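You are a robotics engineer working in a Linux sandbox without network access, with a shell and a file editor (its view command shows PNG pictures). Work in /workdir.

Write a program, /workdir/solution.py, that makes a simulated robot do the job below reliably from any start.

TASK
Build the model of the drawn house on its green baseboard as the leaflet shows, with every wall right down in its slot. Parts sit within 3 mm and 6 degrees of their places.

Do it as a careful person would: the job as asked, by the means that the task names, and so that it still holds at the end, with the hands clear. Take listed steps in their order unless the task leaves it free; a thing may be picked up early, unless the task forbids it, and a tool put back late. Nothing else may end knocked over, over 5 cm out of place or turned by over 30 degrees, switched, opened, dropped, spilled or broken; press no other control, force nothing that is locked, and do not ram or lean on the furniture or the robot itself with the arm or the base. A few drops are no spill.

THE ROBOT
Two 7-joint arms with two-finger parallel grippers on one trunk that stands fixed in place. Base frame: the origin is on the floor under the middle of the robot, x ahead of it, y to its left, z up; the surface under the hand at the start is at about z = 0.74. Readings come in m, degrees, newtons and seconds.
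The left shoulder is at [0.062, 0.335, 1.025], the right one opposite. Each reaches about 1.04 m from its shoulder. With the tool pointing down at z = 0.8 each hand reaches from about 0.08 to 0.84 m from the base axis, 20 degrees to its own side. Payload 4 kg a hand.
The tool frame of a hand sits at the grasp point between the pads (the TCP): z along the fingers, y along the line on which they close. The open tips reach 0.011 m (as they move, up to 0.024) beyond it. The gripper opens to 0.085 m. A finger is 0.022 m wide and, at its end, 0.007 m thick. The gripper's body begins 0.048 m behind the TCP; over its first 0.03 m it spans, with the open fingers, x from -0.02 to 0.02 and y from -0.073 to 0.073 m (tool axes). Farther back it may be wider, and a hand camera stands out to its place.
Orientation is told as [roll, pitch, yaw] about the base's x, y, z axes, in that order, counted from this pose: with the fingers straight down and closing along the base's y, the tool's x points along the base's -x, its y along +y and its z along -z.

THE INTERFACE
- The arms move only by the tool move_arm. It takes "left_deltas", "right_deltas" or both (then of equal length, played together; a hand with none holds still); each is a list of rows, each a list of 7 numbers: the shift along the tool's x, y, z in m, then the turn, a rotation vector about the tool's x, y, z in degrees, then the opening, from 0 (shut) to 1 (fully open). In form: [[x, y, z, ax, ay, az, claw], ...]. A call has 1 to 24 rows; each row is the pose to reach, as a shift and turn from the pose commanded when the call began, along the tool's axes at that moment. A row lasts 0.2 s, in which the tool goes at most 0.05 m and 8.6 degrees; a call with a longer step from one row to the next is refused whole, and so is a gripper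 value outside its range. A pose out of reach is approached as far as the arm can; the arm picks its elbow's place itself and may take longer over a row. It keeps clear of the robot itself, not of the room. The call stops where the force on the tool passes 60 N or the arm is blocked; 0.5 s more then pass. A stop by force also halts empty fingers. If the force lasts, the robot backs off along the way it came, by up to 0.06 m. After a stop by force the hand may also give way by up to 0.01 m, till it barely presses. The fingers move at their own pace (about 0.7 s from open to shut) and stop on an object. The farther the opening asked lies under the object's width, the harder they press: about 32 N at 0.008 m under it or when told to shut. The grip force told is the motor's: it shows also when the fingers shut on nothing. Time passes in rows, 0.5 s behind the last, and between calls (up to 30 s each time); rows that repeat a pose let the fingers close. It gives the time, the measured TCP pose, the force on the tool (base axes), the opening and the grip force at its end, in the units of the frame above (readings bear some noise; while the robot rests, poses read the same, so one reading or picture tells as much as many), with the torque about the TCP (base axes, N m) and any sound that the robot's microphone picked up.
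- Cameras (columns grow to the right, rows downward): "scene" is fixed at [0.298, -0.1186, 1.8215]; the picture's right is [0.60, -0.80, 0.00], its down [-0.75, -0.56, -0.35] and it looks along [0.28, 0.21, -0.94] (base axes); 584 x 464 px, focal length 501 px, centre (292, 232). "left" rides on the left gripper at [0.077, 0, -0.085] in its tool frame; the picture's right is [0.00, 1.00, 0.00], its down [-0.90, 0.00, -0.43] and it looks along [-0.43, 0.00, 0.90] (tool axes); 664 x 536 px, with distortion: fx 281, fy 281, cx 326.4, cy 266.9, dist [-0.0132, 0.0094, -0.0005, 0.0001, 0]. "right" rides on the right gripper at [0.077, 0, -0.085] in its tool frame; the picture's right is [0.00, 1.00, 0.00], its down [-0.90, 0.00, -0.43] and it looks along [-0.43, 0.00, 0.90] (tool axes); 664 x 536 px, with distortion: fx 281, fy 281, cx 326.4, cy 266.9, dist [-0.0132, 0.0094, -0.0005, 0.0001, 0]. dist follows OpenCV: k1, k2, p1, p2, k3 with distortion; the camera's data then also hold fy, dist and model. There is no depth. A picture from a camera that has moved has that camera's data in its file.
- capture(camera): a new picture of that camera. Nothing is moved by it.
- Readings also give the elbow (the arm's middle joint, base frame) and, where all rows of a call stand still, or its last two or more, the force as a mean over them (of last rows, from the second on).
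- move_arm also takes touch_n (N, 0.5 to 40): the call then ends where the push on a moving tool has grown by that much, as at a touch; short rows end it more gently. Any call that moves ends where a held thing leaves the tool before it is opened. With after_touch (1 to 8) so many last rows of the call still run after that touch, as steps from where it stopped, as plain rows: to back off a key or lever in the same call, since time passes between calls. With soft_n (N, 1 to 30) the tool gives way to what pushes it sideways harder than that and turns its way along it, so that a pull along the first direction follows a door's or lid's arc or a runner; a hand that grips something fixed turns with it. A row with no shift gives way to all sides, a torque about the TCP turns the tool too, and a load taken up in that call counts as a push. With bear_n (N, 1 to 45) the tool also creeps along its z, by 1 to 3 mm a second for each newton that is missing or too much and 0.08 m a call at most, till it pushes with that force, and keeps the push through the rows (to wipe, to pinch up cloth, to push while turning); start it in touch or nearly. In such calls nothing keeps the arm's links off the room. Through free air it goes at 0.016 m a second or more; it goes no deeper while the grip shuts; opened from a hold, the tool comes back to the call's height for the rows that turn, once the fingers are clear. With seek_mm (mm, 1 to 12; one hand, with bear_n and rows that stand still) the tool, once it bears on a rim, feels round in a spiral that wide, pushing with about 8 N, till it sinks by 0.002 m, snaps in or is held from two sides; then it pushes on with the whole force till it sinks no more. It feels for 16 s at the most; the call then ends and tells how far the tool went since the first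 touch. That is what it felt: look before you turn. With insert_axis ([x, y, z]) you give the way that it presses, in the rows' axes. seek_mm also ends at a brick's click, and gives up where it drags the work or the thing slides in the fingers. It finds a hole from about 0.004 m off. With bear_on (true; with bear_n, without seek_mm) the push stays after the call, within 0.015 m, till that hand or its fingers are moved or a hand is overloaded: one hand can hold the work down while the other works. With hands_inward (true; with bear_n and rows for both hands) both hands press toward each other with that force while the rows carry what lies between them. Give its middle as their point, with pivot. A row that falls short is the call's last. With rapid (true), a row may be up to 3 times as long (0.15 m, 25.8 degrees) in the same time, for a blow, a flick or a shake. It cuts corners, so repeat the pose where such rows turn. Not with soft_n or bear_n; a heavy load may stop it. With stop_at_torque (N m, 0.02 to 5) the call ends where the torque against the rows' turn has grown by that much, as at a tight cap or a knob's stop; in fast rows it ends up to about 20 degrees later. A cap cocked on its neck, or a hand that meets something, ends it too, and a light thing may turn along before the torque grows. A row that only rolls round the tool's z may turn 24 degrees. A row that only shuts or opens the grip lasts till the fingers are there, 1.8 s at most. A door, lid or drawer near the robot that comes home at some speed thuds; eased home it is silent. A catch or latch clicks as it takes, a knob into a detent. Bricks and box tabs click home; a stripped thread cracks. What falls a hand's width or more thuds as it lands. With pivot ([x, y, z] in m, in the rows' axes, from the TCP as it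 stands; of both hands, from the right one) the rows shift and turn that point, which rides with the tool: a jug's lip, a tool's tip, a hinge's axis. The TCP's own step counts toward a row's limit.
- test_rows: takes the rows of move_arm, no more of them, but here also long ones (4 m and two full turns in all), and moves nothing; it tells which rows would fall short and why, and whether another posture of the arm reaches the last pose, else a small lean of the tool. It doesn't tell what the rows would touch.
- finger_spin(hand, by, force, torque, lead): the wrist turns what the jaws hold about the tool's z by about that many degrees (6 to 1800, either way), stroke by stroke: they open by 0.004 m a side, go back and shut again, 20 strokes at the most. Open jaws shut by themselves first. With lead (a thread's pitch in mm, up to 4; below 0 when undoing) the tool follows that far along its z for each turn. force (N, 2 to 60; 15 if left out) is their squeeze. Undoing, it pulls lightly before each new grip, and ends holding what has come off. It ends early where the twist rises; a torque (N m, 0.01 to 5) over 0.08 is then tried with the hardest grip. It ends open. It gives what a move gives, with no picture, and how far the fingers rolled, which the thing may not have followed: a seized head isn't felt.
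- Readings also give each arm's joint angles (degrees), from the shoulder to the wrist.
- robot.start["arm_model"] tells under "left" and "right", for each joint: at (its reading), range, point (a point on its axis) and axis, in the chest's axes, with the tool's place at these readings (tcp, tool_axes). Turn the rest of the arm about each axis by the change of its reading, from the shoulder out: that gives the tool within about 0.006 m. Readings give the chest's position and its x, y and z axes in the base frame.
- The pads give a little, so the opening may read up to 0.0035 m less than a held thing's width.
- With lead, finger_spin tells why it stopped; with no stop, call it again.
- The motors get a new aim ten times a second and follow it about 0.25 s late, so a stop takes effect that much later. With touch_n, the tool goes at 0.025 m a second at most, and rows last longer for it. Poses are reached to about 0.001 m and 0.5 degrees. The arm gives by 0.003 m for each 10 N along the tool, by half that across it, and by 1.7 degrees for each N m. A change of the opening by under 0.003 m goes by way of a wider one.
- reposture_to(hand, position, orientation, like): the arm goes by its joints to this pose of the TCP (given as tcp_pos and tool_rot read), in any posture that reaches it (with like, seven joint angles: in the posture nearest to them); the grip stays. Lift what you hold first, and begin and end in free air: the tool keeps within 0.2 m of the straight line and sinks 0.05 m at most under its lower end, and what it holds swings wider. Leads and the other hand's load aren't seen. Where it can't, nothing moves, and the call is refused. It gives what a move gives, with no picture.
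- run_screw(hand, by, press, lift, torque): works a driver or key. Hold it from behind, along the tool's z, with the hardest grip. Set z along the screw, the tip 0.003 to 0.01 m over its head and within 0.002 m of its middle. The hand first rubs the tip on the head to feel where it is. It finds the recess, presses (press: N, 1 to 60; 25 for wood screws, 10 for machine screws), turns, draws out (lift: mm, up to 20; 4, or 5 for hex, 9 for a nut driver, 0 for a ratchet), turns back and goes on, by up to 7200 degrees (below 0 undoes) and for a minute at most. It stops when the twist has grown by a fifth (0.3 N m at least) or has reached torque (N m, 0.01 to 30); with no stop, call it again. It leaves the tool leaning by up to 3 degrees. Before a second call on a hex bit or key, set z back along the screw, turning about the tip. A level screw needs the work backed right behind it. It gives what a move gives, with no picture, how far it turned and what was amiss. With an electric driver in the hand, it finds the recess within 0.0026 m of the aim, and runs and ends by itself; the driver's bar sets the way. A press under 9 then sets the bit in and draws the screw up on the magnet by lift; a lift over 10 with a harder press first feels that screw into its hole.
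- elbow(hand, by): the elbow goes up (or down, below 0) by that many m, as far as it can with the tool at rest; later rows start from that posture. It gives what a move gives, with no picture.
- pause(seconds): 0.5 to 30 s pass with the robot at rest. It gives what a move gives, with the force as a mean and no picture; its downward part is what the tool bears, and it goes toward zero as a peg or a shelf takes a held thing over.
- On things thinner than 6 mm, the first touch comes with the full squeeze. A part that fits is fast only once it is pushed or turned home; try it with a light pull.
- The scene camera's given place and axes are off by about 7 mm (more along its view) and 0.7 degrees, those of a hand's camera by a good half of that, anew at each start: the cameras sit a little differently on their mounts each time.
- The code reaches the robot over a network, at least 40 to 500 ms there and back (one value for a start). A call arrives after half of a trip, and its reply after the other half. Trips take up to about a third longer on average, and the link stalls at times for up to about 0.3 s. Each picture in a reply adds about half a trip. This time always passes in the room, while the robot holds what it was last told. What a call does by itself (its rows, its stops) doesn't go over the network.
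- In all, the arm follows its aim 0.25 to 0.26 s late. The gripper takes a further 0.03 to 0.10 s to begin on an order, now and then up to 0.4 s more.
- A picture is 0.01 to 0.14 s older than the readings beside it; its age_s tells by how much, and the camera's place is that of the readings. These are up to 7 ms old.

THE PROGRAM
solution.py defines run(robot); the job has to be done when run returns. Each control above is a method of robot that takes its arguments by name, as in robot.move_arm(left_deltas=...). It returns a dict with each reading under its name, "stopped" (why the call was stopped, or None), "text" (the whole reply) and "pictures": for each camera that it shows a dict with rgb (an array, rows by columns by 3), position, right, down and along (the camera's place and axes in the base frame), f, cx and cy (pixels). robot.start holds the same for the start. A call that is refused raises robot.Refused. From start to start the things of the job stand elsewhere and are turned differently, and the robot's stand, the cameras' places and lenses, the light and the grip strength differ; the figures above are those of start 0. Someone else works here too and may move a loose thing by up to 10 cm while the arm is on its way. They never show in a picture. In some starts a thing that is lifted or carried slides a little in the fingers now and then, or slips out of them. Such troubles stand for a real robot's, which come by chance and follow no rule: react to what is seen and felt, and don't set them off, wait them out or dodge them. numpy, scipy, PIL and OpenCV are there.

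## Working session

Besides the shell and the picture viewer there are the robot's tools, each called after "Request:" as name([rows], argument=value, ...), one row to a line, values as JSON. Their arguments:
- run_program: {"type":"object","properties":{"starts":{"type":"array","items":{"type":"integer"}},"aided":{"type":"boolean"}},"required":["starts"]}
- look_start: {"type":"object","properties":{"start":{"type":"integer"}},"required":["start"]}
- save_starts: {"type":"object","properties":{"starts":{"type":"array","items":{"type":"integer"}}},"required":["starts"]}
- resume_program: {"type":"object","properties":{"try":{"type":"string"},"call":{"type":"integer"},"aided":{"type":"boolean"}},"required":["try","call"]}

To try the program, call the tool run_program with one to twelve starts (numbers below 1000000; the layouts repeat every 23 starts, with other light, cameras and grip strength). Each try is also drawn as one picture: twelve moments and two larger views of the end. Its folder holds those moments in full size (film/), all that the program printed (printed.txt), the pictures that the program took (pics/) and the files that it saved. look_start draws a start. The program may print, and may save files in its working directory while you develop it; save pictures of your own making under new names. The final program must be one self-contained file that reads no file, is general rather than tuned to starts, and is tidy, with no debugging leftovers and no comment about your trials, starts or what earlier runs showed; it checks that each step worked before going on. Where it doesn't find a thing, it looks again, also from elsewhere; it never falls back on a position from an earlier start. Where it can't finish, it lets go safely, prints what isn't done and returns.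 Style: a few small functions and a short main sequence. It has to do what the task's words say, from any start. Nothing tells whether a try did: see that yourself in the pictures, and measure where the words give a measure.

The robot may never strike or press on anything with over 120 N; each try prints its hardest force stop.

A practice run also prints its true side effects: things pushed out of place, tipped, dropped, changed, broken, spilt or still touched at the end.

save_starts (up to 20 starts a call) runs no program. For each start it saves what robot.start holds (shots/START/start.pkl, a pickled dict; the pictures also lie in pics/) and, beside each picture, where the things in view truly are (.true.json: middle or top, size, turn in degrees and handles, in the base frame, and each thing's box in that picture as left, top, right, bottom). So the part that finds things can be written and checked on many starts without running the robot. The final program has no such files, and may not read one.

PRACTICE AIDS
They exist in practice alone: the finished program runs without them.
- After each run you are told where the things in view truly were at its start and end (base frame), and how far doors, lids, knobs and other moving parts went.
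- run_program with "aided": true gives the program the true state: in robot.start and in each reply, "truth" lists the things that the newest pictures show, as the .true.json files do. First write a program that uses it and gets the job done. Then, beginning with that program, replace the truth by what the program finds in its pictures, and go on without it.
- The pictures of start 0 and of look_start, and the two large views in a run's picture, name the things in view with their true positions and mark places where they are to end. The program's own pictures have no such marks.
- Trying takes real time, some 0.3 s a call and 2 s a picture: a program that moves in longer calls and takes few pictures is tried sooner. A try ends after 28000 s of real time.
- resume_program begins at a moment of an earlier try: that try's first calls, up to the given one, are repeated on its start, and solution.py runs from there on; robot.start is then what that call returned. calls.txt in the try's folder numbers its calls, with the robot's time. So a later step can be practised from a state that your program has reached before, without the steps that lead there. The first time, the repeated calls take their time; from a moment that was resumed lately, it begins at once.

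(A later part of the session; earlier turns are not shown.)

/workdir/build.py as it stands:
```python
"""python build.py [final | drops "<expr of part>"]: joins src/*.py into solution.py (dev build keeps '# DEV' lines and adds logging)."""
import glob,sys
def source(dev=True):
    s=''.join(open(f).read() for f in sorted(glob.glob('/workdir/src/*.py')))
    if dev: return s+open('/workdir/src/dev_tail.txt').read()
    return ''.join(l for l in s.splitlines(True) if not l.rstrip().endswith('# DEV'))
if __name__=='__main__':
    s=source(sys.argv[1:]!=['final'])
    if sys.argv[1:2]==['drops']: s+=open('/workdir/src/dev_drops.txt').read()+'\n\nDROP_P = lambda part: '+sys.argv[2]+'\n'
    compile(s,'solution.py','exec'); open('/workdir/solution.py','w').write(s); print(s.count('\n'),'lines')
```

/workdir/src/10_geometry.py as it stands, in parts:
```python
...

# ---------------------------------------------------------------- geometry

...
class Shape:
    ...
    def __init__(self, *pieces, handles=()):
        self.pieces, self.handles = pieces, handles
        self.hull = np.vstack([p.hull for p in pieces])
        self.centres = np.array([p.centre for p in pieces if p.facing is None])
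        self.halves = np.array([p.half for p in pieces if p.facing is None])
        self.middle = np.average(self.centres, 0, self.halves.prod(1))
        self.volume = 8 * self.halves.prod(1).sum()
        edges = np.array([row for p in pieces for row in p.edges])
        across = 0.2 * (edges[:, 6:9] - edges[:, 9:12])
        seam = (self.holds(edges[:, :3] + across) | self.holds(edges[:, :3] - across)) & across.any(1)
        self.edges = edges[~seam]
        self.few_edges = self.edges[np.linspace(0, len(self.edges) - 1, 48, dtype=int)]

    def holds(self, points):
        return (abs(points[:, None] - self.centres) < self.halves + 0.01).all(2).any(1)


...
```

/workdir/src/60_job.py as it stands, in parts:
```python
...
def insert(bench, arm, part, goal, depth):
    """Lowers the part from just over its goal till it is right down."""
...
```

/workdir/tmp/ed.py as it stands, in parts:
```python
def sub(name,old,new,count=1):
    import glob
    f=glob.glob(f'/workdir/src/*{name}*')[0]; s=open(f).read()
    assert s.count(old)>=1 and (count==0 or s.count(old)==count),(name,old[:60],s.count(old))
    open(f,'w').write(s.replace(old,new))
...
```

```bash
cd /workdir && cat src/40_arm.py src/50_plan.py
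```

```text
# ---------------------------------------------------------------- the arms

UPPER_ARM, FOREARM, WRIST_TO_TCP, FULL_REACH = 420.8, 314.3, 309.5, 730.0
OPEN, PAD = 85, 22
DOWN = pose(pitch=180)
LENS = pose(76.9, 0, -84.3, 90, 0, -25.5)


def fingertip(gap):
    """How far the fingers reach beyond the TCP."""
    return np.sqrt(57.15 ** 2 - (gap / 2 - 6) ** 2) - 33.1


@lru_cache(None)
def gripper(gap):
    inner, tip = gap / 2, fingertip(gap)
    pieces = [box(0, 0, 80, 80, -200, -78), box(0, 0, 60, 84, -78, -52), box(0, 0, 40, 136, -84, -48),
              box(-44, 0, 28, 44, -95, -52), box(82, 0, 46, 44, -165, -75), box(50, 0, 30, 90, -165, -110)]
    for side in (-1, 1):
        pieces += [box(0, side * (inner + 3.5), PAD, 7, tip - 38, tip),
                   box(0, side * (inner + 10), PAD, 6, tip - 40, tip - 5),
                   box(0, side * (inner + 15), 28, 26, tip - 60, tip - 39),
                   box(0, side * (inner + 19) / 2, 39, inner + 7, -50, tip - 41)]
    return Shape(*pieces)


@lru_cache(None)
def fingers(gap):
    """What a hand's own camera sees of it."""
    return Shape(*(piece for piece in gripper(gap).pieces if piece.centre[2] > LENS[2, 3]))


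def between(start, end, stride):
    step = to_step(inv(start) @ end)
    count = int(max(norm(step[:3]) / stride, norm(step[3:]) / 7)) + 1
    return [start @ from_step(step * (i + 1) / count) for i in range(count)]


def heading(vector):
    return np.degrees(np.arctan2(vector[1], vector[0]))


class Arm(Thing):
    """One arm; as a thing it is the gripper, and its pose is the tool's."""

    def __init__(self, robot, side):
        super().__init__(side, None)
        self.robot, self.outward = robot, 1 if side == "left" else -1
        self.shoulder = np.array(robot.start["chest position"]) * 1000 + [60, 330 * self.outward, 0]
        self.rest = pose(350, 530 * self.outward, TABLE_Z + 290, 180) @ DOWN
        self.mount, self.lens_offsets = np.eye(4), []
        self.read(robot.start)
        self.opening = OPEN

    def read(self, reply):
        position, angles = reply[f"{self.name}_tcp_pos"], reply[f"{self.name}_tool_rot"]
        self.local = pose(*np.array(position) * 1000, *angles[::-1]) @ DOWN
        self.gap = reply[f"{self.name}_finger_gap"] * 1000
        self.twist = reply[f"{self.name}_joint angles"][6] * self.outward
        self.shape = gripper(round(self.gap))

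    def order(self, control, **details):
        try:
            reply = control(**details)
        except self.robot.Refused as refusal:
            raise Mishap(f"the {self.name} arm refused: {refusal}") from refusal
        self.read(reply)
        return reply

    def play(self, tools, **feel):
        """Plays one row per tool pose; tells whether the hand got there without a stop."""
        steps = [to_step(inv(self.pose) @ tool) for tool in tools]
        rows = [[*map(float, step[:3] / 1000), *map(float, step[3:]), self.opening / OPEN] for step in steps]
        reply = self.order(self.robot.move_arm, **{f"{self.name}_deltas": rows}, **feel)
        return not reply["stopped"] and "out of reach" not in reply["text"]

    def move(self, *targets, stride=42, **feel):
        """Goes through the tool poses, a stride per row; tells whether the hand got there without a stop."""
        path = [self.pose]
        for target in targets:
            path += between(path[-1], self.within_reach(target), stride)
        return all(self.play(path[first:first + 24], **feel) for first in range(1, len(path), 24))

    def seek(self):
        """Feels round for the hole under what the hand holds."""
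        self.play([self.pose] * 2, bear_n=10, seek_mm=3, insert_axis=(-self.pose[2, :3]).tolist())

    def set_fingers(self, opening):
        self.opening = float(min(opening, OPEN))
        self.play([self.pose] * 3)

    def raise_elbow(self):
        """Takes the posture that all later moves assume: elbow up, and the wrist in the middle of its range."""
        self.order(self.robot.reposture_to, hand=self.name, position=[0.46, 0.33 * self.outward, 1.03],
                   orientation=[0, 0, 180], like=[0, 14, 0, 93, 0, 73, 0])

    def look(self, other):
        picture = self.robot.capture(camera=self.name)["pictures"][self.name]
        axes = Rotation.from_matrix(np.c_[picture["right"], picture["down"], picture["along"]]).as_matrix()
        position = np.array(picture["position"]) * 1000
        self.lens_offsets.append(position - (self.pose @ LENS)[:3, 3])
        camera = frame(axes, position - np.median(self.lens_offsets, 0))
        self.local = camera @ inv(LENS)
        hands = [Body(fingers(round(self.gap)), self.pose), Body(other.shape, other.pose)]
        return View(picture, camera @ self.mount, hands)

    def joints(self, tools):
        """Where the elbow (taken as up) and the wrist are for a stack of tool poses."""
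        wrist = tools[..., :3, 3] - WRIST_TO_TCP * tools[..., :3, 2]
        line, span = unit(wrist - self.shoulder), norm(wrist - self.shoulder, axis=-1, keepdims=True)
        along = np.minimum((span ** 2 + UPPER_ARM ** 2 - FOREARM ** 2) / (2 * span), UPPER_ARM)
        rise = unit(Z - line * line[..., 2:]) * np.sqrt(UPPER_ARM ** 2 - along ** 2)
        return self.shoulder + line * along + rise, wrist

    def wrist_angles(self, tools):
        elbow, wrist = self.joints(tools)
        x, y, z = np.einsum("...i,...ij->j...", unit(wrist - elbow), tools[..., :3, :3])
        return angle(z), heading((x, -y))

    def strain(self, tools, headroom=10):
        """How awkward each tool pose is; infinite where the arm cannot take it."""
        span = norm(self.joints(tools)[1] + headroom * Z - self.shoulder, axis=-1)
        (bend, twist), lean = self.wrist_angles(tools), angle(-tools[..., 2, 2])
        possible = (330 < span) & (span < FULL_REACH + 0.1) & (20 < bend) & (bend < 108) & (abs(twist) < 150)
        cost = 4 * ramp(span, FULL_REACH - 30, FULL_REACH) ** 2 + (twist / 140) ** 6 + (lean / 30) ** 2
        across = np.minimum(tools[..., 1, 3] * self.outward, 0)
        return np.where(possible, cost + (across / 250) ** 2, np.inf)

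    def spheres(self, tools):
        """Points along the arm and the hand, to keep the other arm away from."""
        (elbow, wrist), tcp = self.joints(tools), tools[..., :3, 3]
        return np.vstack([*np.linspace(elbow, wrist, 4), *np.linspace(wrist, tcp, 5), (tools @ LENS)[..., :3, 3]])

    def within_reach(self, tool, pivot=None):
        """The tool pose, leant about the pivot towards the shoulder if the arm is too short for it."""
        pivot = tool[:3, 3] if pivot is None else pivot
        wrist, shoulder = self.joints(tool)[1] - pivot, self.shoulder - pivot
        allowed = angle((wrist @ wrist + shoulder @ shoulder - FULL_REACH ** 2) / (2 * norm(wrist) * norm(shoulder)))
        towards = swing(wrist, shoulder)
        return frame(turn(unit(towards) * max(0, norm(towards) - allowed)), pivot) @ shifted(tool, -pivot)

    def route(self, target):
        """Tool poses from here to the target, turning the way that the last joint allows."""
        ends = []
        for tool in (self.pose, target):
            lean = swing(-Z, tool[:3, 2])
            ends.append(np.r_[tool[:3, 3], lean, heading(turn(-lean) @ -tool[:3, 0])])
        sweep = heading(target[:3, 3] - self.shoulder) - heading(self.pose[:3, 3] - self.shoulder)
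        expected = ends[0][6] + sweep + self.twist - self.wrist_angles(target)[1]
        ends[1][6] += 360 * round((expected - ends[1][6]) / 360)
        change = ends[1] - ends[0]
        count = int(max(norm(change[:3]) / 40, norm(change[3:]) / 6.5)) + 2
        return [frame(turn(p[3:6]) @ turn(Z * p[6]), p[:3]) @ DOWN for p in np.linspace(*ends, count)]

    def viewpoints(self, target, offset, twist=0):
        """Tool poses, the best first, that see the target from about that offset."""
        tools = []
        for yaw, sideways in product(range(0, 360, 20), (-0.5, 0, 0.5)):
            upright = turn(Z * yaw) @ DOWN[:3, :3]
            rotation = turn(swing(upright @ [-0.15, sideways, 1], -offset)) @ upright
            tools.append(self.within_reach(frame(rotation, target + offset - rotation @ LENS[:3, 3]), target))
        tools = np.array(tools)
        astray = norm((tools @ LENS)[:, :3, 3] - target - offset, axis=1)
        costs = self.strain(tools, 0) + (astray / 40) ** 2 + ((self.wrist_angles(tools)[1] - twist) / 50) ** 2
        return [tools[i] for i in costs.argsort() if np.isfinite(costs[i])]


# ---------------------------------------------------------------- choosing grips

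FINGER_ROOM, REGRIP_COST = 14, 4.0
Move = namedtuple("Move", "arm grip width place final")


def grips_across(handle, axis):
    """The ways to close the fingers on a handle along one of its axes: tool pose and width."""
    centre, half = handle.hull.mean(0), np.ptp(handle.hull, axis=0) / 2
    spins = range(0, 90, 18) if len(handle.hull) > len(CORNERS) else [0]
    width, bite = round(2 * half[axis]), np.minimum(2 * half - np.minimum(half / 2, 3), PAD)
    for y, lean in product((AXES[axis], -AXES[axis]), np.arange(0, 360, 7.5)):
        z = turn(y * lean) @ AXES[axis - 1]
        x = np.cross(y, z)
        at_rim = -np.sign(z) * (half - bite + PAD / 2 * (abs(x) + abs(z)))
        pads = [at_rim * a for a in AXES if abs(z @ a) > 0.6] + [at_rim] * int(abs(z).max() < 0.87)
        for pad, spin in product(pads, spins):
            yield pose(*centre, spin) @ frame(np.c_[x, y, z], pad - z * (fingertip(width) - PAD / 2)), width


@lru_cache(None)
def grips(shape):
    ways = [way for handle, axes in shape.handles for axis in axes for way in grips_across(handle, axis)
            if way[1] + FINGER_ROOM < OPEN]
    return [np.array(column) for column in zip(*ways)]


def rests(part):
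    """The ways in which a part can lie on a table, each with the angle by which it may tip without falling."""
    sides = [pose(roll=90) @ pose(yaw=90 * i) for i in range(4)]
    found = []
    for way in [pose(), *sides, pose(roll=180)]:
        points = apply(way, part.shape.hull - part.shape.middle)
        height = -points[:, 2].min()
        foot = points[points[:, 2] < 0.5 - height, :2]
        tipping = heading((height, min(foot.max(0).min(), -foot.min(0).max())))
        if tipping > 3:
            found.append((pose(z=height) @ way @ pose(*-part.shape.middle), tipping))
    return found


def grip_costs(arms, shape, places, tools, widths):
    """The cost of each arm and grip (columns) at each place of the part (rows), obstacles aside."""
    costs = np.full((len(places), len(arms), len(tools)), np.inf)
    place, grip = np.nonzero(places[:, 2, :3] @ tools[:, :3, 2].T < -0.55)
    held = places[place] @ tools[grip]
    pads = held[:, :3, 3] + held[:, :3, 2] * (fingertip(widths[grip, None]) - PAD / 2)
    weight = (places[place] @ [*shape.middle, 1])[:, :3] - pads
    twisting = (np.cross(weight, Z) * held[:, :3, 1]).sum(1) * shape.volume / 1.2e6
    for i, arm in enumerate(arms):
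        costs[place, i, grip] = arm.strain(held) + twisting ** 2 + (widths[grip] / 70) ** 2
    return costs.reshape(len(places), -1)


def withdrawn(tool, by):
    """The tool pose, drawn up as steeply as the faces between its fingers allow."""
    return shifted(tool, by * unit(Z - tool[:3, 1] * tool[2, 1]))


def crowding(part, place, grip, width, others, taken):
    """The cost of how near the gripper comes to other things; infinite where it would touch."""
    shut, ajar = (Body(gripper(min(gap, OPEN)), place @ grip) for gap in (width, width + FINGER_ROOM))
    if corners(shut)[:, 2].min() < TABLE_Z + 1 or not taken and clearance(ajar, [Body(part.shape, place)]) < 0.5:
        return np.inf
    room = min(clearance(hand, others) for hand in (shut, ajar, Body(ajar.shape, withdrawn(ajar.pose, 25))))
    return np.inf if room < 1 else 3 * ramp(room, 8, 1) ** 2


def way_out(part, others):
    """The direction in which a part can be lifted without catching on anything above it."""
    ways = [Z, *(Z + CIRCLE[::2])]
    return max(ways, key=lambda way: min(0.5, *(clearance(Body(part.shape, shifted(part.pose, far * way + 12 * Z)), others)
                                                for far in range(5, 60, 10))))


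def cheapest_chain(costs, stays, check):
    """The cheapest way of (grip, place) moves from place 0 to a place whose stay is free, and its cost.

    check(place, grip) adds to the cost of a grip; it is asked only about grips on a chosen way.
    """
    checked = set()
    while True:
        from_place = np.where(stays == 0, 0, np.inf)
        for _ in range(4):
            from_grip = (costs + from_place[:, None]).min(0)
            from_place = np.where(stays == 0, 0, (costs + from_grip).min(1) + stays)
        if np.isinf(from_place[0]):
            return [], np.inf
        place, moves, used = 0, [], set()
        while stays[place]:
            grip = (costs[place] + from_grip).argmin()
            moves.append((grip, (costs[:, grip] + from_place).argmin()))
            used |= {(place, grip), (moves[-1][1], grip)}
            place = moves[-1][1]
        if used <= checked:
            return moves, from_place[0] - stays[0]
        for pair in used - checked:
            costs[pair] += check(*pair)
        checked |= used


def plan_move(arms, part, others, spots=()):
    """The first move on the part's way into the house, by way of the free spots if need be, and the way's cost."""
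    tools, widths = grips(part.shape)
    held = part.base in arms
    if held:
        tools, widths = np.r_[[inv(part.local)], tools], np.r_[round(part.base.gap), widths]
    stops = [(pose(*spot, yaw) @ rest, REGRIP_COST + 10 / tipping)
             for rest, tipping in rests(part) for spot in spots for yaw in range(0, 360, 30)]
    stops = [stop for stop in stops if clearance(Body(part.shape, shifted(stop[0], 8 * Z)), others) > 7]
    places = np.array([part.pose, *(part.seat.pose @ part.places), *(place for place, _ in stops)])
    stays = np.array([REGRIP_COST] + [0] * len(part.places) + [stay for _, stay in stops])

    @lru_cache(None)
    def check(place, grip):
        return crowding(part, places[place], tools[grip], widths[grip], others, taken=held and grip == 0)

    costs = grip_costs(arms, part.shape, places, tools, widths)
    if held:
        costs[0] = np.where(np.arange(costs.shape[1]) == arms.index(part.base) * len(tools), 0, np.inf)
    moves, cost = cheapest_chain(costs, stays, lambda place, column: check(place, column % len(tools)))
    if not moves:
        return None, cost
    (arm, grip), place = divmod(moves[0][0], len(tools)), places[moves[0][1]]
    return Move(arms[arm], tools[grip], widths[grip], place, len(moves) == 1), cost
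```

```bash
cd /workdir && cat src/60_job.py
```

```text
# ---------------------------------------------------------------- the job

ARM_SPACING, TRIES = 150, 8


class Bench:
    """The two arms, and what they know of the things on the table."""

    def __init__(self, robot):
        self.arms = [Arm(robot, "left"), Arm(robot, "right")]
        self.stands, self.parts = make_kit()
        self.board = self.stands[0]
        self.table = np.zeros(PLAN.shape[:2], bool)

    @property
    def things(self):
        return [thing for thing in self.stands + self.parts if thing.known]

    @property
    def lost(self):
        return sorted((t for t in self.stands + self.parts if t.local is None), key=lambda t: -t.shape.volume)

    @property
    def skyline(self):
        return max([TABLE_Z + 72] + [corners(t)[:, 2].max() for t in self.things if t.base not in self.arms])

    def group(self, thing):
        return [thing] + [part for part in self.parts if thing in part.chain[1:]]

    def load(self, arm):
        return next((part for part in self.parts if part.base is arm), None)

    def besides(self, thing):
        return [other for other in self.things if thing not in other.chain]

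    def other(self, arm):
        return self.arms[arm is self.arms[0]]

    def look(self, arm):
        return arm.look(self.other(arm))


def overhead(bench, arm, tool):
    """The tool pose, raised so that the hand and its load pass over everything."""
    load = np.vstack([corners(thing) for thing in bench.group(arm)])
    return shifted(tool, Z * max(0, bench.skyline + 20 - apply(tool @ inv(arm.pose), load)[:, 2].min()))


def way_over(bench, arm, target):
    """The way to the target, or to above it, and whether it keeps clear of the other arm."""
    path, other = [arm.within_reach(overhead(bench, arm, tool)) for tool in arm.route(target)], bench.other(arm)
    return path, cdist(arm.spheres(np.array(path + [target])), other.spheres(other.pose)).min() > ARM_SPACING


def travel(bench, arm, target):
    path, clear = way_over(bench, arm, target)
    if not clear and target is not arm.rest:
        travel(bench, bench.other(arm), bench.other(arm).rest)
    if not arm.move(*path):
        raise Mishap(f"the {arm.name} arm was stopped on its way")


def watch(bench, arm, target):
    """Points the idle hand's camera at the target, from as near as the other arm allows."""
    for back, aside in ((150, 150), (170, 190), (170, 250), (170, 310)):
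        for tool in arm.viewpoints(target, np.array([-back, aside * arm.outward, 200]))[:5]:
            if way_over(bench, arm, tool)[1]:
                return travel(bench, arm, tool)


def look_from(bench, arm, target, offset, twist=0):
    tools = arm.viewpoints(np.array(target), np.array(offset), twist)
    travel(bench, arm, tools[0] if tools else arm.rest)
    return bench.look(arm)


def recognise(bench, thing, views):
    """Searches the views for a thing that stands by itself, and tells whether it was found."""
    group, found = bench.group(thing), [(0.35, None)]
    thing.put(np.eye(4))
    bodies = [Body(member.shape, member.pose) for member in group]
    guessed = [guess for view in views for guess in guesses(view, bodies, [np.eye(4)], bench.besides(thing))]
    for score, place in sorted(guessed, key=lambda guess: -guess[0])[:6]:
        thing.put(place)
        fit(views, bench.things, thing, SLIDING, COARSE[2:])
        found.append((score * support(views, bench.things, thing), thing.pose))
    thing.put(max(found, key=lambda guess: guess[0])[1])
    note('recognise', thing.name, sorted([round(float(f[0]), 2) for f in found[1:]])[::-1], thing.known and to_step(thing.pose))  # DEV
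    return thing.known


def survey(bench, wanted):
    """Looks over the whole table, from further places while a wanted thing is missing."""
    for sideways, lean in ((250, 0), (100, 150), (400, -150)):
        views = [look_from(bench, arm, (x, sideways * arm.outward, TABLE_Z), (offset, lean * arm.outward, 400))
                 for arm in bench.arms for x, offset in ((540, -20), (720, -120))]
        if all([thing.known or recognise(bench, thing, views) for thing in wanted]):
            for view in views:
                bench.table |= (view.plan[BLUE] > 0) | (paint(view, bench.things, (0, 0), bench.table.shape) > 0)
            return
    raise Mishap("cannot find the " + ", the ".join(thing.name for thing in wanted if not thing.known))


def calibrate(bench, arm):
    """Learns how the hand's camera sits on its mount, by looking at the board from all round."""
    board = bench.board
    views = [look_from(bench, arm, board.middle, (-100 + x, 50 * arm.outward + y, 230), twist)
             for x, y, twist in ((0, 70, -130), (-70, 0, -60), (70, 0, 0), (0, -70, 60), (-40, 40, 130))]
    _, mount = fit(views, [board], board, SLIDING, (20, 20, 14, 14) + COARSE, jitter=CAMERA_JITTER, mount=CAMERA_MOUNT)
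    note('calibrate', arm.name, to_step(mount), to_step(board.pose), [support([view], [board], board) for view in views])  # DEV
    if min(support([view], [board], board) for view in views) < 0.8:
        board.put(None)
        raise Mishap("the baseboard is not where it was")
    arm.mount = arm.mount @ mount


def relocate(bench, thing, views):
    """Measures anew where a thing is, and takes it as lost if the views do not show it there."""
    stand = thing in bench.stands
    share = settle(views, bench.things, thing, SEATED if thing.base else SLIDING, enough=0.75 if stand else 0.9)
    if stand:
        fit(views, bench.things, thing, SLIDING, LOCAL, jitter=CAMERA_JITTER)
    snap(bench, views, 'relocate', thing, share, to_step(thing.local))  # DEV
    if share < 0.45:
        thing.lose()
        raise Mishap(f"the {thing.name} is not where it was")


def sight(bench, part, arms):
    """Takes a picture with each of the hands, and measures the part and the stand that it is on."""
    views = [bench.look(arm) for arm in arms]
    for thing in dict.fromkeys([part.chain[-1], part]):
        relocate(bench, thing, views)


def examine(bench, part):
    """Looks at a loose part from both of its sides, to be sure which way round it is."""
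    arm = min(bench.arms, key=lambda arm: norm(arm.shoulder - part.middle))
    middle, across = part.middle, part.pose[:3, 1] * [100, 100, 0]
    if not recognise(bench, part, [look_from(bench, arm, middle, side * across + [-40, 0, 250]) for side in (1, -1)]):
        raise Mishap(f"the {part.name} is not where it was")


def free_spots(bench, part):
    """Places to set the part down: on the table, and on the bare corner of the baseboard."""
    table = cv2.morphologyEx(np.uint8(bench.table), cv2.MORPH_CLOSE, np.ones((5, 5)))
    sizes = abs(part.shape.hull - part.shape.middle).max(0)
    spots = PLAN[::12, ::12][cv2.distanceTransform(table, cv2.DIST_L2, 5)[::12, ::12] * CELL > norm(sizes) + 15]
    spots = spots[Solids(bench.besides(part)).distance(spots + 10 * Z) > np.median(sizes) + 10]
    nearest = sorted(spots, key=lambda spot: max(norm(spot - arm.shoulder) for arm in bench.arms))
    return [apply(bench.board.pose, np.array([-70, -45, 18])), *nearest[:20]]


def choose_move(bench, part):
    move, cost = plan_move(bench.arms, part, bench.besides(part))
    if cost > 2 * REGRIP_COST:
        move, cost = plan_move(bench.arms, part, bench.besides(part), free_spots(bench, part))
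    if not move:
        raise Mishap(f"no grip takes the {part.name} to its place")
    note('plan', part.name, move.arm.name, 'w', move.width, 'final', move.final, 'cost', cost, 'lean', angle(-(part.pose @ move.grip)[2, 2]), to_step(move.place))  # DEV
    return move


def remoteness(bench, place):
    """How far the nearer arm would have to stretch for the back wall, were the baseboard at that place."""
    wrists = apply(place, np.array([(62 + aside, 64, 360) for aside in (-200, 200)]))
    return cdist(wrists, [arm.shoulder for arm in bench.arms]).min()


def draw_board_nearer(bench):
    """Pulls the baseboard a little by its back edge, if the arms could hardly reach its back slots."""
    if bench.lost:
        survey(bench, bench.lost)
    board, others, pulls = bench.board, bench.besides(bench.board), []
    if remoteness(bench, board.pose) < FULL_REACH - 8:
        return
    for arm, nearer, skew, spin, lean in product(bench.arms, range(8, 37, 4), (-1, 0, 1), (-90, 90), (10, 20, 30)):
        place = board.pose @ pose(y=-nearer, yaw=skew * nearer / 4)
        hook = pose(roll=lean) @ pose(yaw=spin) @ DOWN
        outline = apply(hook, gripper(OPEN).edges[:, :3])
        tips = outline[outline[:, 2] < outline[:, 2].min() + 14]
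        hook = shifted(hook, [0, 82, 4] - tips.min(0) * [0, 1, 1])
        tools = np.array([board.pose @ shifted(hook, 6 * Y), place @ hook, place @ shifted(hook, 6 * Y)])
        if min(clearance(Body(BOARD, place), others), clearance(Body(gripper(OPEN), tools[0]), others)) > 5:
            pulls.append((max(remoteness(bench, place), FULL_REACH - 40) + nearer / 2 + arm.strain(tools).sum(), arm, tools, place))
    if pulls:
        _, arm, (behind, pulled, free), place = min(pulls, key=lambda pull: pull[0])
        note('pull', arm.name, remoteness(bench, board.pose), _, to_step(behind), to_step(pulled))  # DEV
        travel(bench, arm, shifted(behind, 60 * Z))
        relocate(bench, board, [bench.look(arm)])
        if not arm.move(behind, stride=5, touch_n=5):
            raise Mishap("the fingers met something behind the baseboard")
        arm.move(pulled, free, stride=2, touch_n=25)
        board.put(place)
        travel(bench, arm, shifted(free, 100 * Z))
        relocate(bench, board, [bench.look(arm)])


def pick(bench, part, move):
    arm = move.arm
    travel(bench, arm, withdrawn(part.pose @ move.grip, 60))
    sight(bench, part, [arm])
    tool = part.pose @ move.grip
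    arm.opening = min(move.width + FINGER_ROOM, OPEN)
    if not (arm.move(withdrawn(tool, 32), stride=15) and arm.move(tool, stride=4, touch_n=5)):
        raise Mishap(f"the fingers met something above the {part.name}")
    arm.set_fingers(0)
    note('at grip', to_step(inv(tool) @ arm.pose), arm.gap)  # DEV
    if abs(arm.gap - move.width) > 4:
        raise Mishap(f"the fingers missed the {part.name}")
    way, lifted = way_out(part, bench.besides(part)), shifted(arm.pose, 12 * Z)
    part.origin, part.base, part.local = part.whereabouts(), arm, inv(move.grip)
    if not arm.move(lifted, shifted(lifted, 50 * norm(way[:2]) * way), stride=4):
        raise Mishap(f"the {part.name} did not come up")


def measure(bench, arm, part, goal):
    """Measures with both cameras where the goal is, and how the part sits in the fingers."""
    if arm.gap < 4:
        raise Mishap(f"the {part.name} slipped out of the fingers")
    views = [bench.look(arm), bench.look(bench.other(arm))]
    if goal.base:
        relocate(bench, goal.chain[-1], views)
    before = part.local  # DEV
    share = settle(views, bench.things, part, GRIPPED, arm.pose @ pose(z=12))
    snap(bench, views, 'measure', part, share, to_step(inv(goal.pose) @ part.pose), 'slip', to_step(inv(before) @ part.local), 'gap', arm.gap)  # DEV
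    if share < 0.4:
        raise Mishap(f"cannot see how the {part.name} sits in the fingers")


def bring(arm, part, goal, *offsets, **how):
    return arm.move(*(shifted(goal.pose, offset) @ inv(part.local) for offset in offsets), **how)


def roomy_side(bench, part, goal):
    """A small shift that keeps the part off its neighbours while it goes down past them."""
    shifts = [np.zeros(3), *(3 * CIRCLE[::2] @ goal.pose[:3, :3].T * [1, 1, 0])]
    ghosts = [Body(part.shape, shifted(goal.pose, shift + (part.depth + 5) * Z)) for shift in shifts]
    return shifts[np.argmax([min(3.5, clearance(ghost, bench.besides(part))) for ghost in ghosts])]


def hover(bench, arm, part, goal, height):
    """Carries the part over its goal, sets it straight there, and lowers it to that height."""
    aside = roomy_side(bench, part, goal)
    travel(bench, arm, shifted(goal.pose, aside + (height + 18) * Z) @ inv(part.local))
    watch(bench, bench.other(arm), goal.middle)
    measure(bench, arm, part, goal)
    level = max(part.middle[2] - goal.middle[2] - 8, height)
    if not bring(arm, part, goal, aside + level * Z, aside + height * Z, stride=5, touch_n=5):
        raise Mishap(f"the {part.name} met something on its way down")


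def insert(bench, arm, part, goal, depth):
    """Lowers the part from just over its goal till it is right down."""
    for attempt in range(4):
        measure(bench, arm, part, goal)
        bring(arm, part, goal, (depth + 2.5) * Z, -3 * Z, -0.5 * Z, stride=1.2, touch_n=8)
        note('down', to_step(inv(goal.pose) @ part.pose))  # DEV
        if attempt and part.middle[2] - goal.middle[2] > 2.2:
            arm.seek()
            note('seek', to_step(inv(goal.pose) @ part.pose)[:3])  # DEV
        if arm.gap > 4 and part.middle[2] - goal.middle[2] < 2.2:
            return
        bring(arm, part, goal, (depth + 6) * Z, stride=3)
    raise Mishap(f"the {part.name} does not go in")


def let_go(bench, arm):
    arm.set_fingers(arm.gap + FINGER_ROOM)
    arm.move(withdrawn(arm.pose, 30), overhead(bench, arm, withdrawn(arm.pose, 60)), stride=15)
    arm.set_fingers(OPEN)


def put_down(bench, part, goal):
    arm, depth = part.base, part.depth if goal.base else 0
    hover(bench, arm, part, goal, depth + 8)
    insert(bench, arm, part, goal, depth)
    part.put(goal.pose, goal.base)
    let_go(bench, arm)
    sight(bench, part, bench.arms)
    note('placed', part.name, to_step(inv(goal.pose) @ part.pose))  # DEV


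def search_round(bench, part, spot):
    """Looks for a fallen part from four sides of a spot, and tells whether it is there."""
    spot = np.array([*spot[:2], TABLE_Z])
    arm = min(bench.arms, key=lambda arm: norm(arm.shoulder - spot))
    views = [look_from(bench, arm, spot + 30 * Z, offset)
             for offset in ((30, 0, 280), (-40, 130, 250), (-160, 0, 240), (-40, -130, 250))]
    merit = discover(views, bench.things, part, spot)
    snap(bench, views, 'fallen', part, merit, part.middle, part.middle - spot, 'up', part.pose[2, :3])  # DEV
    if merit < 0.3:
        part.put(None)
    return part.known


def find_fallen(bench, part):
    """Searches back along the way that a part was carried and then all round, and takes a second, closer look."""
    lost = apply(part.last_seen, part.shape.middle)
    back = part.origin.middle - lost
    for offset in (0, *150 * CIRCLE[::2]):
        if search_round(bench, part, lost + unit(back) * min(60, norm(back)) + offset):
            spot = part.middle
            part.lose()
            if search_round(bench, part, spot):
                return
    raise Mishap(f"cannot find the {part.name}")


def install(bench, part):
    while not part.in_place:
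        if not part.known and part.origin:
            find_fallen(bench, part)
        if bench.lost:
            survey(bench, bench.lost)
        if not part.base and not part.origin:
            examine(bench, part)
        move = choose_move(bench, part)
        goal = Thing("goal", part.shape)
        goal.put(move.place, part.seat if move.final else None)
        if part.base is not move.arm:
            pick(bench, part, move)
        put_down(bench, part, goal)
        if move.final and not part.in_place:
            raise Mishap(f"the {part.name} does not sit right")


def back_off(bench):
    """Lifts both hands clear after a mishap, and notes what they have dropped."""
    for arm in bench.arms:
        if bench.load(arm) and arm.gap < 4:
            bench.load(arm).lose()
        if not bench.load(arm) and arm.opening < OPEN:
            let_go(bench, arm)
        arm.move(overhead(bench, arm, arm.pose), stride=10)


def persist(bench, step, *details):
    """Does a step, again after each mishap up to a limit, and tells whether it got done."""
    for tries_left in reversed(range(TRIES)):
        try:
            step(bench, *details)
            return True
        except Mishap as mishap:
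            note('MISHAP', mishap)  # DEV
            print("Trying again:" if tries_left else "Giving up:", mishap)
            back_off(bench)
    return False


def get_ready(bench):
    for arm in bench.arms:
        arm.raise_elbow()
    survey(bench, [bench.board])
    for arm in bench.arms:
        calibrate(bench, arm)
    survey(bench, bench.lost)


def put_back(bench, part):
    """Returns a held part to where it was taken from."""
    if part.base in bench.arms:
        put_down(bench, part, part.origin)


def stand_clear(bench):
    for arm in bench.arms:
        if bench.load(arm):
            arm.move(shifted(arm.pose, (TABLE_Z - arm.pose[2, 3]) * Z), stride=5, touch_n=4)
            bench.load(arm).lose()
            let_go(bench, arm)
        travel(bench, arm, arm.rest)


def run(robot):
    bench = Bench(robot)
    if persist(bench, get_ready) and persist(bench, draw_board_nearer):
        for part in bench.parts:
            if not persist(bench, install, part):
                persist(bench, put_back, part)
                break
    persist(bench, stand_clear)
    missing = [part.name for part in bench.parts if not part.in_place]
    print("Not in place: " + ", ".join(missing) if missing else "The house is built.")
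```

```bash
cd /workdir && cat src/dev_tail.txt src/dev_drops.txt; cat tmp/rp.py; cat tmp/ed.py tmp/sh.py; cat tmp/f3.py; ls runs | tail -30
```

```text
import pickle, time, traceback
np.set_printoptions(suppress=True, precision=2, linewidth=250)
LOG, NOTES = [], []


def _fmt(a):
    if isinstance(a, (float, np.floating)):
        return f'{a:.2f}'
    if isinstance(a, (list, tuple, np.ndarray)):
        return '[' + ' '.join(_fmt(x) for x in a) + ']'
    return str(a)


def note(*a):
    NOTES.append(f'{len(LOG) - 1:4d} ' + ' '.join(_fmt(x) for x in a))


SNAPS = []


def snap(bench, views, what, thing, *a):
    note(what, thing.name, *a)
    SNAPS.append(dict(i=len(LOG) - 1, what=what, name=thing.name,
                      views=[(v.picture['call'], v.pose, [(h.shape.gap, h.pose) for h in v.hands]) for v in views],
                      things={t.name: (t.pose, t.base and t.base.name) for t in bench.things}))


for _g in range(0, 88):
    gripper(_g).gap = fingers(_g).gap = _g


def _strip(r):
    r = dict(r)
    r['pictures'] = {c: {k: v for k, v in p.items() if k != 'rgb'} for c, p in (r.get('pictures') or {}).items()}
    return r


class Logged:
    def __init__(self, robot):
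        self.robot, self.start, self.Refused = robot, robot.start, robot.Refused
        LOG.append(('start', {}, _strip(robot.start)))

    def __getattr__(self, name):
        def call(**kw):
            r = getattr(self.robot, name)(**kw)
            LOG.append((name, kw, _strip(r)))
            for p in (r.get('pictures') or {}).values():
                p['call'] = len(LOG) - 1
            extra = [l for l in r['text'].split('\n') if l and not l.startswith(('t:', 'left_', 'right_', 'chest', 'left joints', 'right joints', 'stops so far'))]
            if extra and name != 'capture':
                s = 'left' if 'left_deltas' in kw else 'right'
                note('   >>', r.get('t'), ' | '.join(extra).replace('the force on the tool changed by as much as was asked', 'touch').replace("; the commanded pose now lies on the row's line, as far along as the tool got", ''), r.get(s + '_ft_force'))
            return r
        return call


_run = run


def run(robot):
    t0 = time.process_time()
    try:
        _run(Logged(robot))
    except Exception:
        note(traceback.format_exc())
        print(traceback.format_exc()[-400:])
    finally:
        print('calls', len(LOG), 'pics', sum(l[0] == 'capture' for l in LOG), 'cpu', round(time.process_time() - t0))
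        if type(robot).__name__ != 'Replay':
            pickle.dump(LOG, open('log.pkl', 'wb'))
            pickle.dump(SNAPS, open('snaps.pkl', 'wb'))
            open('notes.txt', 'w').write('\n'.join(NOTES) + '\n')


# deliberate drops, to practise the recovery
_hover, _install, _DROP = hover, install, dict(done=set())


def hover(bench, arm, part, goal, height):
    rng = _DROP.setdefault('rng', np.random.default_rng(int(abs(LOG[0][2]['left_ft_force'][0] * 10) + LOG[0][2]['right_tcp_pos'][0] * 1e4)))
    if part.name not in _DROP['done']:
        _DROP['done'].add(part.name)
        if rng.random() < DROP_P(part):
            target = shifted(goal.pose, roomy_side(bench, part, goal) + (height + 18) * Z) @ inv(part.local)
            path, clear = way_over(bench, arm, target)
            if not clear:
                travel(bench, bench.other(arm), bench.other(arm).rest)
            rows = [arm.pose]
            for t in path:
                rows += between(rows[-1], t, 42)
            k = int(rng.integers(5, len(rows) + 3))
            rows = (rows[1:] + [rows[-1]] * 9)[:k + 4]
            if len(rows) > 24:
                arm.move(*rows[:-24])
            rows = rows[-24:]
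            steps = [to_step(inv(arm.pose) @ t) for t in rows]
            R = [[*map(float, s[:3] / 1000), *map(float, s[3:]), 0.0 if i < len(rows) - 4 else min(1, (arm.gap + 7) / OPEN)] for i, s in enumerate(steps)]
            arm.order(arm.robot.move_arm, **{f"{arm.name}_deltas": R})
            arm.set_fingers(0)
            raise Mishap(f'DEV DROP {k}/{len(path)}')
    _hover(bench, arm, part, goal, height)
"""Offline tools. exec this; load() the source; snaps(run) gives the logged fit snapshots as live objects."""
import sys,os; sys.path[:0]=['/workdir','/workdir/tmp']
import build,glob,copy,pickle
from sheet import sheet
def rundir(n): return glob.glob(f'/workdir/runs/{int(n):03d}_*')[0]
def load(n=None):
    exec(open(rundir(n)+'/solution.py').read() if n else build.source(),globals())
def draw(v,things,centre=None,half=80,size=480,dots=True):
    if centre is None: x0=y0=0; sc=1; W,H=664,536
    else: c=v.pixels(centre); x0,y0=c-half; sc=size/2/half; W=H=size
    im=cv2.warpAffine(v.picture['rgb'],np.array([[sc,0,-x0*sc],[0,sc,-y0*sc]],'f8'),(W,H),flags=cv2.INTER_CUBIC)
    if dots:
        e=clear_edges(v,things,things); px=e.pixels; o,w=nearest_edges(v,e,2)
        for u,a,b in zip(px,o,w): cv2.circle(im,tuple(((u-[x0,y0])*sc*16).astype(int)),14 if sc>1 else 8,(0,255,0) if b>.15 and abs(a)<.8 else (255,0,0),-1,cv2.LINE_AA,4)
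    return im
_C={}
def rd(r):
    if r not in _C:
        d='/workdir/runs/%03d_start%d'%r; L=pickle.load(open(d+'/log.pkl','rb')); S=pickle.load(open(d+'/snaps.pkl','rb'))
        caps=[i for i,l in enumerate(L) if l[0]=='capture']; fs=sorted(glob.glob(d+'/pics/*.png'),key=lambda f:int(os.path.basename(f).split('_')[0]))
        _C[r]=L,S,dict(zip(caps,fs[len(fs)-len(caps):]))
    return _C[r]
def pic(r,i):
    L,S,files=rd(r); p=dict(next(iter(L[i][2]['pictures'].values()))); p['rgb']=cv2.imread(files[i])[:,:,::-1].copy(); p['call']=i; return p
def live(r,s):
    """views, things, thing for a snapshot"""
    st,pa=make_kit(); N={t.name:t for t in st+pa}
    views=[View(pic(r,i),p,[Body(fingers(hs[0][0]),hs[0][1]),Body(gripper(hs[1][0]),hs[1][1])]) for i,p,hs in s['views']]
    for n in('left','right'): N[n]=Thing(n,None,None,views[0].hands[0].pose if rd(r)[0][s['views'][0][0]][1]['camera']==n else views[0].hands[1].pose)
    for n,(p,b) in s['things'].items(): N[n].put(p)
    for n,(p,b) in s['things'].items():
        if b: N[n].put(p,N[b])
    return views,[N[n] for n in s['things']],N[s['name']]
def snapat(r,i,name=None): return [s for s in rd(r)[1] if s['i']==i and name in(None,s['name'])][-1]
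def show(items,half=60,cols=4,both=True,scale=1,gain=1):
    ims=[]
    for r,i,*name in items:
        views,things,t=live(r,snapat(r,i,*name))
        for v in views:
            for dots in ((0,1) if both else (1,)):
                im=draw(v,things,t.middle if half else None,half,dots=dots)
                if gain!=1: im=np.uint8(255*(im/255)**(1/gain))
                cv2.putText(im,f'{r[1]}:{i}',(5,25),0,.8,(255,255,0),2); ims.append(im)
    sheet(ims,cols,scale,'/workdir/tmp/a.png')
def offline_bench(r,S):
    """a Bench in the state of a snapshot"""
    class R: start=rd(r)[0][0][2]; Refused=KeyError
    b=Bench(R); N={t.name:t for t in b.stands+b.parts+b.arms}
    for a in b.arms: a.read(rd(r)[0][max(j for j in range(S['i']+1) if rd(r)[0][j][0]!='capture')][2])
    for n,(p,base) in S['things'].items(): N[n].put(p)
    for n,(p,base) in S['things'].items():
        if base: N[n].put(p,N[base])
    b.table=(PLAN[...,0]>b.board.pose[0,3]-270)&(PLAN[...,0]<b.board.pose[0,3]+130)&(abs(PLAN[...,1])<600)
    return b,N[S['name']]
import re
def notes(r): return open('/workdir/runs/%03d_start%d/notes.txt'%r).read()
def raw(r,j,cal=True):
    mounts={m[0]:from_step(np.array(m[1].split(),float)) for m in re.findall(r'calibrate (\w+) \[([^\]]*)\]',notes(r))}
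    p=pic(r,j); cam=frame(Rotation.from_matrix(np.c_[p['right'],p['down'],p['along']]).as_matrix(),np.array(p['position'])*1000)
    return View(p,cam@(mounts[rd(r)[0][j][1]['camera']] if cal else np.eye(4)),[Body(fingers(85),cam@inv(LENS))])
def table_of(r):
    i=int([l for l in notes(r).split('\n') if 'recognise wall rack' in l][0].split()[0]); things=live(r,rd(r)[1][0])[1]; T=np.zeros(PLAN.shape[:2],bool)
    for j in [j for j in rd(r)[2] if j<=i][-4:]:
        v=raw(r,j); T|=(v.plan[BLUE]>0)|(paint(v,things,(0,0),T.shape)>0)
    return T
def sub(name,old,new,count=1):
    import glob
    f=glob.glob(f'/workdir/src/*{name}*')[0]; s=open(f).read()
    assert s.count(old)>=1 and (count==0 or s.count(old)==count),(name,old[:60],s.count(old))
    open(f,'w').write(s.replace(old,new))
def cut(name,a,b,new):
    import glob
    f=glob.glob(f'/workdir/src/*{name}*')[0]; s=open(f).read(); i=s.index(a); j=s.index(b,i) if b else len(s)
    open(f,'w').write(s[:i]+new+s[j:])
exec(open('/workdir/tmp/rp.py').read()); load(); exec(sys.argv[1])
import time
_cc=cheapest_chain
def cheapest_chain(*a):
    m,c=_cc(*a); print('   chain',len(m),round(c,1)); return m,c
for s in (23,28,31,43):
    r=(12,s); S=[x for x in rd(r)[1] if x['what']=='fallen'][-1]
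    views,things,t=live(r,S); b,p=offline_bench(r,S); spot=t.middle*[1,1,0]+TABLE_Z*Z; p.lose()
    print(s,discover(views,b.things,p,spot),len(grips(p.shape)[0])); t0=time.time()
    try: choose_move(b,p); print(NOTES[-1])
    except Mishap as e: print(e)
    print(time.time()-t0, way_out(p,b.besides(p)))
008_start3
009_start3
010_start3
011_start0
011_start3
011_start4
012_start23
012_start24
012_start25
012_start26
012_start28
012_start30
012_start31
012_start32
012_start33
012_start35
012_start39
012_start43
013_start47
013_start48
013_start49
013_start50
013_start51
013_start52
013_start54
013_start56
013_start57
013_start59
013_start60
013_start61
```

```bash
cd /workdir; cat tmp/sum.py; df -h . | tail -1; free -m
```

```text
import sys,re,glob
for d in sorted(glob.glob('/workdir/runs/'+sys.argv[1])):
    print('==',d.split('/')[-1]); line=''
    for l in open(d+'/notes.txt'):
        w=l.split()
        if len(w)<2: continue
        br=[[float(x) for x in b.split()] if re.match(r'^[-\d. ]+$',b) else b for b in re.findall(r'\[([^\[\]]*)\]',l)]
        sh=re.search(r' (\d\.\d\d) \[',l); sh=sh and sh.group(1)[1:]
        if w[1]=='plan':
            if line: print(line)
            m=re.search(r'plan (.*) (left|right) w (\S+) final (\S+) cost (\S+) lean (\S+)',l)
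            line=f"{w[0]} {''.join(x[0] for x in m[1].split())} {m[2][0].upper()}{m[3]}/{float(m[6]):.0f}{'' if m[4]=='True' else ' VIA'}:"
        elif w[1]=='relocate' and 'baseboard' in l: b=sh
        elif w[1]=='relocate': line+=f' r{sh}'
        elif w[1]=='measure': line+=f' m{sh}'+(f'({br[1][0]:.1f},{br[1][2]:.1f},{br[1][4]:.1f}°)' if max(abs(br[1][0]),abs(br[1][2]),abs(br[1][4]))>1.2 else '')
        elif w[1]=='down': line+=f' D({br[0][0]:.1f},{br[0][1]:.1f},{br[0][2]:.1f})'
        elif w[1]=='placed': line+=f' b{b} P({br[0][0]:.1f},{br[0][1]:.1f},{br[0][2]:.1f},{max(map(abs,br[0][3:])):.1f}°)'
        elif w[1]=='MISHAP': line+=' !!'+w[0]+' '+' '.join(w[2:])+'!!'
        elif w[1]=='>>' and not re.search(r'hand\): touch \[',l): line+=' <'+w[0]+' '+' '.join(w[3:])[:90]+'>'
        elif w[1] in('seek','END'): line+=' '+' '.join(w[1:])
    print(line)
/dev/vda        252G  3.5G   78G   5% /
               total        used        free      shared  buff/cache   available
Mem:            3987         387        3621          13         205        3600
Swap:              0           0           0
```

```bash
cd /workdir && cp -r src tmp/src_013 && python - <<'E'
import sys; sys.path.insert(0,'tmp')
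from ed import *
sub('geometry','''        seam = (self.holds(edges[:, :3] + across) | self.holds(edges[:, :3] - across)) & across.any(1)
''','''        seam = (self.holds(edges[:, :3] + across) | self.holds(edges[:, :3] - across)) & across.any(1) & (edges[:, 12] == 0)
''')
E
python tmp/sh.py "
print(len(COLUMN.edges),(COLUMN.edges[:,12]!=0).sum())
it=[]
for s in (24,25,26,30,32,33,35,39):
    r=(12,s)
    for S in rd(r)[1]:
        if 'column' in S['name'] and 'holder' not in S['name']:
            views,things,t=live(r,S); p0=t.pose; s0=support(views,things,t)
            if S['what']=='measure': sh=settle(views,things,t,GRIPPED,t.base.pose@pose(z=12))
            else: sh=settle(views,things,t,SEATED,enough=.9)
            print(s,S['i'],S['what'],t.name,t.base.name,round(s0,2),round(sh,2),to_step(inv(p0)@t.pose))
"
```

```text
72 40
24 224 relocate left column column holder 0.62 0.64 [ 0.17 -0.09  0.01 -0.08 -0.13  0.  ]
24 232 measure left column left 0.46 0.56 [-1.42 -2.5  -0.45 -1.89  0.84 -0.05]
24 235 measure left column left 0.67 0.7 [-0.16 -0.01 -0.16  0.08  0.09 -0.01]
24 241 relocate left column baseboard 0.78 0.8 [-0.27  0.03 -0.06  0.02  0.21 -0.02]
24 244 relocate right column column holder 0.74 0.73 [-0.09 -0.02  0.09 -0.08  0.09  0.  ]
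24 252 measure right column right 0.58 0.69 [ 0.02  0.52 -0.27  0.42  0.29  0.03]
24 255 measure right column right 0.63 0.7 [ 0.18  0.12  0.05 -0.08 -0.04  0.03]
24 261 relocate right column baseboard 0.79 0.81 [-0.02 -0.13 -0.07 -0.03  0.02 -0.01]
25 234 relocate left column column holder 0.72 0.74 [-0.08  0.05  0.02  0.04  0.01  0.  ]
25 242 measure left column left 0.73 0.74 [ 0.27 -0.32 -0.17 -0.46 -0.03  0.01]
25 245 measure left column left 0.74 0.74 [ 0.02 -0.14  0.06 -0.08  0.04 -0.  ]
25 251 relocate left column baseboard 0.86 0.87 [ 0.24 -0.18 -0.06 -0.13 -0.2  -0.02]
25 253 relocate right column column holder 0.75 0.76 [ 0.07  0.05 -0.02  0.04 -0.03 -0.  ]
25 262 measure right column left 0.53 0.66 [-0.75 -1.27  0.38 -1.12  0.41 -0.01]
25 265 measure right column left 0.46 0.64 [-0.7   0.09 -2.23 -1.23  0.43  0.03]
25 269 measure right column left 0.51 0.64 [-0.88  0.73 -2.06  2.54  0.4   0.03]
25 276 relocate right column baseboard 0.81 0.81 [ 0.01 -0.02  0.03  0.01 -0.04 -0.  ]
26 223 relocate left column column holder 0.75 0.77 [-0.11  0.12  0.    0.14  0.12  0.  ]
26 231 measure left column left 0.65 0.69 [ 0.12 -0.21 -0.09 -0.15  0.07  0.  ]
26 234 measure left column left 0.76 0.77 [ 0.11 -0.01 -0.17 -0.05  0.04 -0.01]
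26 240 relocate left column baseboard 0.82 0.81 [-0.02  0.01  0.03  0.05 -0.01 -0.  ]
26 243 relocate right column column holder 0.73 0.72 [-0.01  0.01  0.01  0.02  0.01 -0.  ]
26 251 measure right column left 0.45 0.66 [ 0.24  1.31 -0.81  0.51 -0.01  0.03]
26 254 measure right column left 0.58 0.67 [-0.62 -0.13  0.04 -0.25  0.41  0.02]
26 260 relocate right column baseboard 0.85 0.87 [-0.14  0.16  0.04  0.16  0.1   0.01]
30 233 relocate left column column holder 0.72 0.72 [-0.    0.03  0.01  0.04 -0.01 -0.  ]
30 241 measure left column left 0.45 0.62 [-0.74  0.4   0.2   0.18  0.39 -0.  ]
30 244 measure left column left 0.42 0.57 [-0.69  0.47  0.47  0.56  0.02 -0.02]
30 248 measure left column left 0.54 0.68 [-0.25  0.53  0.45  0.73 -0.16  0.02]
30 254 relocate left column baseboard 0.8 0.82 [-0.19  0.15  0.05  0.09  0.04  0.  ]
30 257 relocate right column column holder 0.68 0.68 [ 0.01  0.01 -0.03  0.01 -0.03 -0.  ]
30 265 measure right column left 0.51 0.61 [-0.56  0.31 -0.09  0.13  0.29  0.05]
30 268 measure right column left 0.37 0.59 [-0.08  2.14  0.82  2.55 -0.47  0.07]
30 272 measure right column left 0.67 0.67 [-0.11  0.13 -0.04  0.16  0.04  0.02]
30 278 relocate right column baseboard 0.83 0.84 [-0.13 -0.02  0.04  0.    0.09 -0.  ]
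32 230 relocate left column column holder 0.71 0.73 [-0.15 -0.08  0.02 -0.09  0.1  -0.  ]
32 239 measure left column right 0.55 0.7 [ 0.69 -1.09 -2.89  0.96  0.91  0.03]
32 242 measure left column right 0.66 0.68 [-0.02  0.25 -0.05  0.15  0.22  0.03]
32 248 relocate left column baseboard 0.88 0.88 [-0.09 -0.1  -0.04 -0.1   0.11 -0.  ]
32 251 relocate right column column holder 0.71 0.72 [-0.07 -0.05  0.06 -0.08  0.04  0.  ]
32 259 measure right column right 0.66 0.74 [ 0.3   0.15  0.21 -0.19 -0.14  0.05]
32 262 measure right column right 0.71 0.74 [ 0.13  0.33  0.61 -0.35 -0.24  0.05]
32 268 relocate right column baseboard 0.85 0.85 [-0.14 -0.12 -0.02 -0.09  0.11 -0.01]
33 269 relocate left column column holder 0.69 0.69 [ 0.07  0.09  0.07  0.06 -0.01 -0.01]
33 277 measure left column right 0.53 0.68 [-0.02 -0.66 -0.16 -0.53 -0.27  0.01]
33 280 measure left column right 0.7 0.72 [-0.08 -0.28  0.07 -0.14  0.03  0.01]
33 286 relocate left column baseboard 0.85 0.85 [ 0.08  0.1  -0.01  0.05 -0.06 -0.01]
33 289 relocate right column column holder 0.68 0.69 [ 0.09  0.05  0.06  0.02 -0.02 -0.  ]
33 297 measure right column right 0.72 0.72 [-0.18  0.26  0.04  0.13  0.26 -0.  ]
33 300 measure right column right 0.67 0.69 [ 0.02  0.01 -0.   -0.07  0.03 -0.  ]
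33 306 relocate right column baseboard 0.82 0.83 [ 0.04  0.12  0.01  0.02 -0.01 -0.02]
35 255 relocate left column column holder 0.7 0.71 [-0.01  0.03  0.03  0.04 -0.   -0.  ]
35 263 measure left column left 0.62 0.67 [ 0.65  1.65 -3.3   0.86 -0.27 -0.  ]
35 266 measure left column left 0.73 0.73 [-0.16 -0.1  -0.28 -0.34  0.23 -0.  ]
35 272 relocate left column baseboard 0.82 0.86 [-0.4   0.1   0.05  0.12  0.28  0.  ]
35 275 relocate right column column holder 0.73 0.73 [ 0.01  0.05 -0.05  0.05  0.03 -0.01]
35 283 measure right column left 0.7 0.72 [-0.2   0.06 -0.12 -0.06  0.12  0.01]
35 286 measure right column left 0.72 0.69 [-0.26 -0.19 -0.07 -0.25  0.24  0.01]
35 292 relocate right column baseboard 0.83 0.83 [-0.2   0.09  0.11  0.13  0.09 -0.  ]
39 255 relocate left column column holder 0.73 0.73 [ 0.03 -0.08 -0.03 -0.06 -0.01 -0.  ]
39 263 measure left column left 0.58 0.64 [-0.64 -2.07 -3.15 -2.    0.71 -0.01]
39 266 measure left column left 0.62 0.67 [ 0.26 -0.21 -0.36 -0.02  0.01  0.03]
39 272 relocate left column baseboard 0.77 0.78 [-0.26  0.05 -0.05  0.02  0.2  -0.02]
39 275 relocate right column column holder 0.77 0.77 [-0.05  0.03  0.15 -0.03 -0.01  0.  ]
39 283 measure right column right 0.63 0.66 [-0.01  0.55 -0.17  0.47  0.31  0.01]
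39 286 measure right column right 0.68 0.73 [0.13 0.32 0.   0.2  0.01 0.01]
39 292 relocate right column baseboard 0.8 0.84 [-0.14 -0.32 -0.   -0.18  0.09 -0.02]
```

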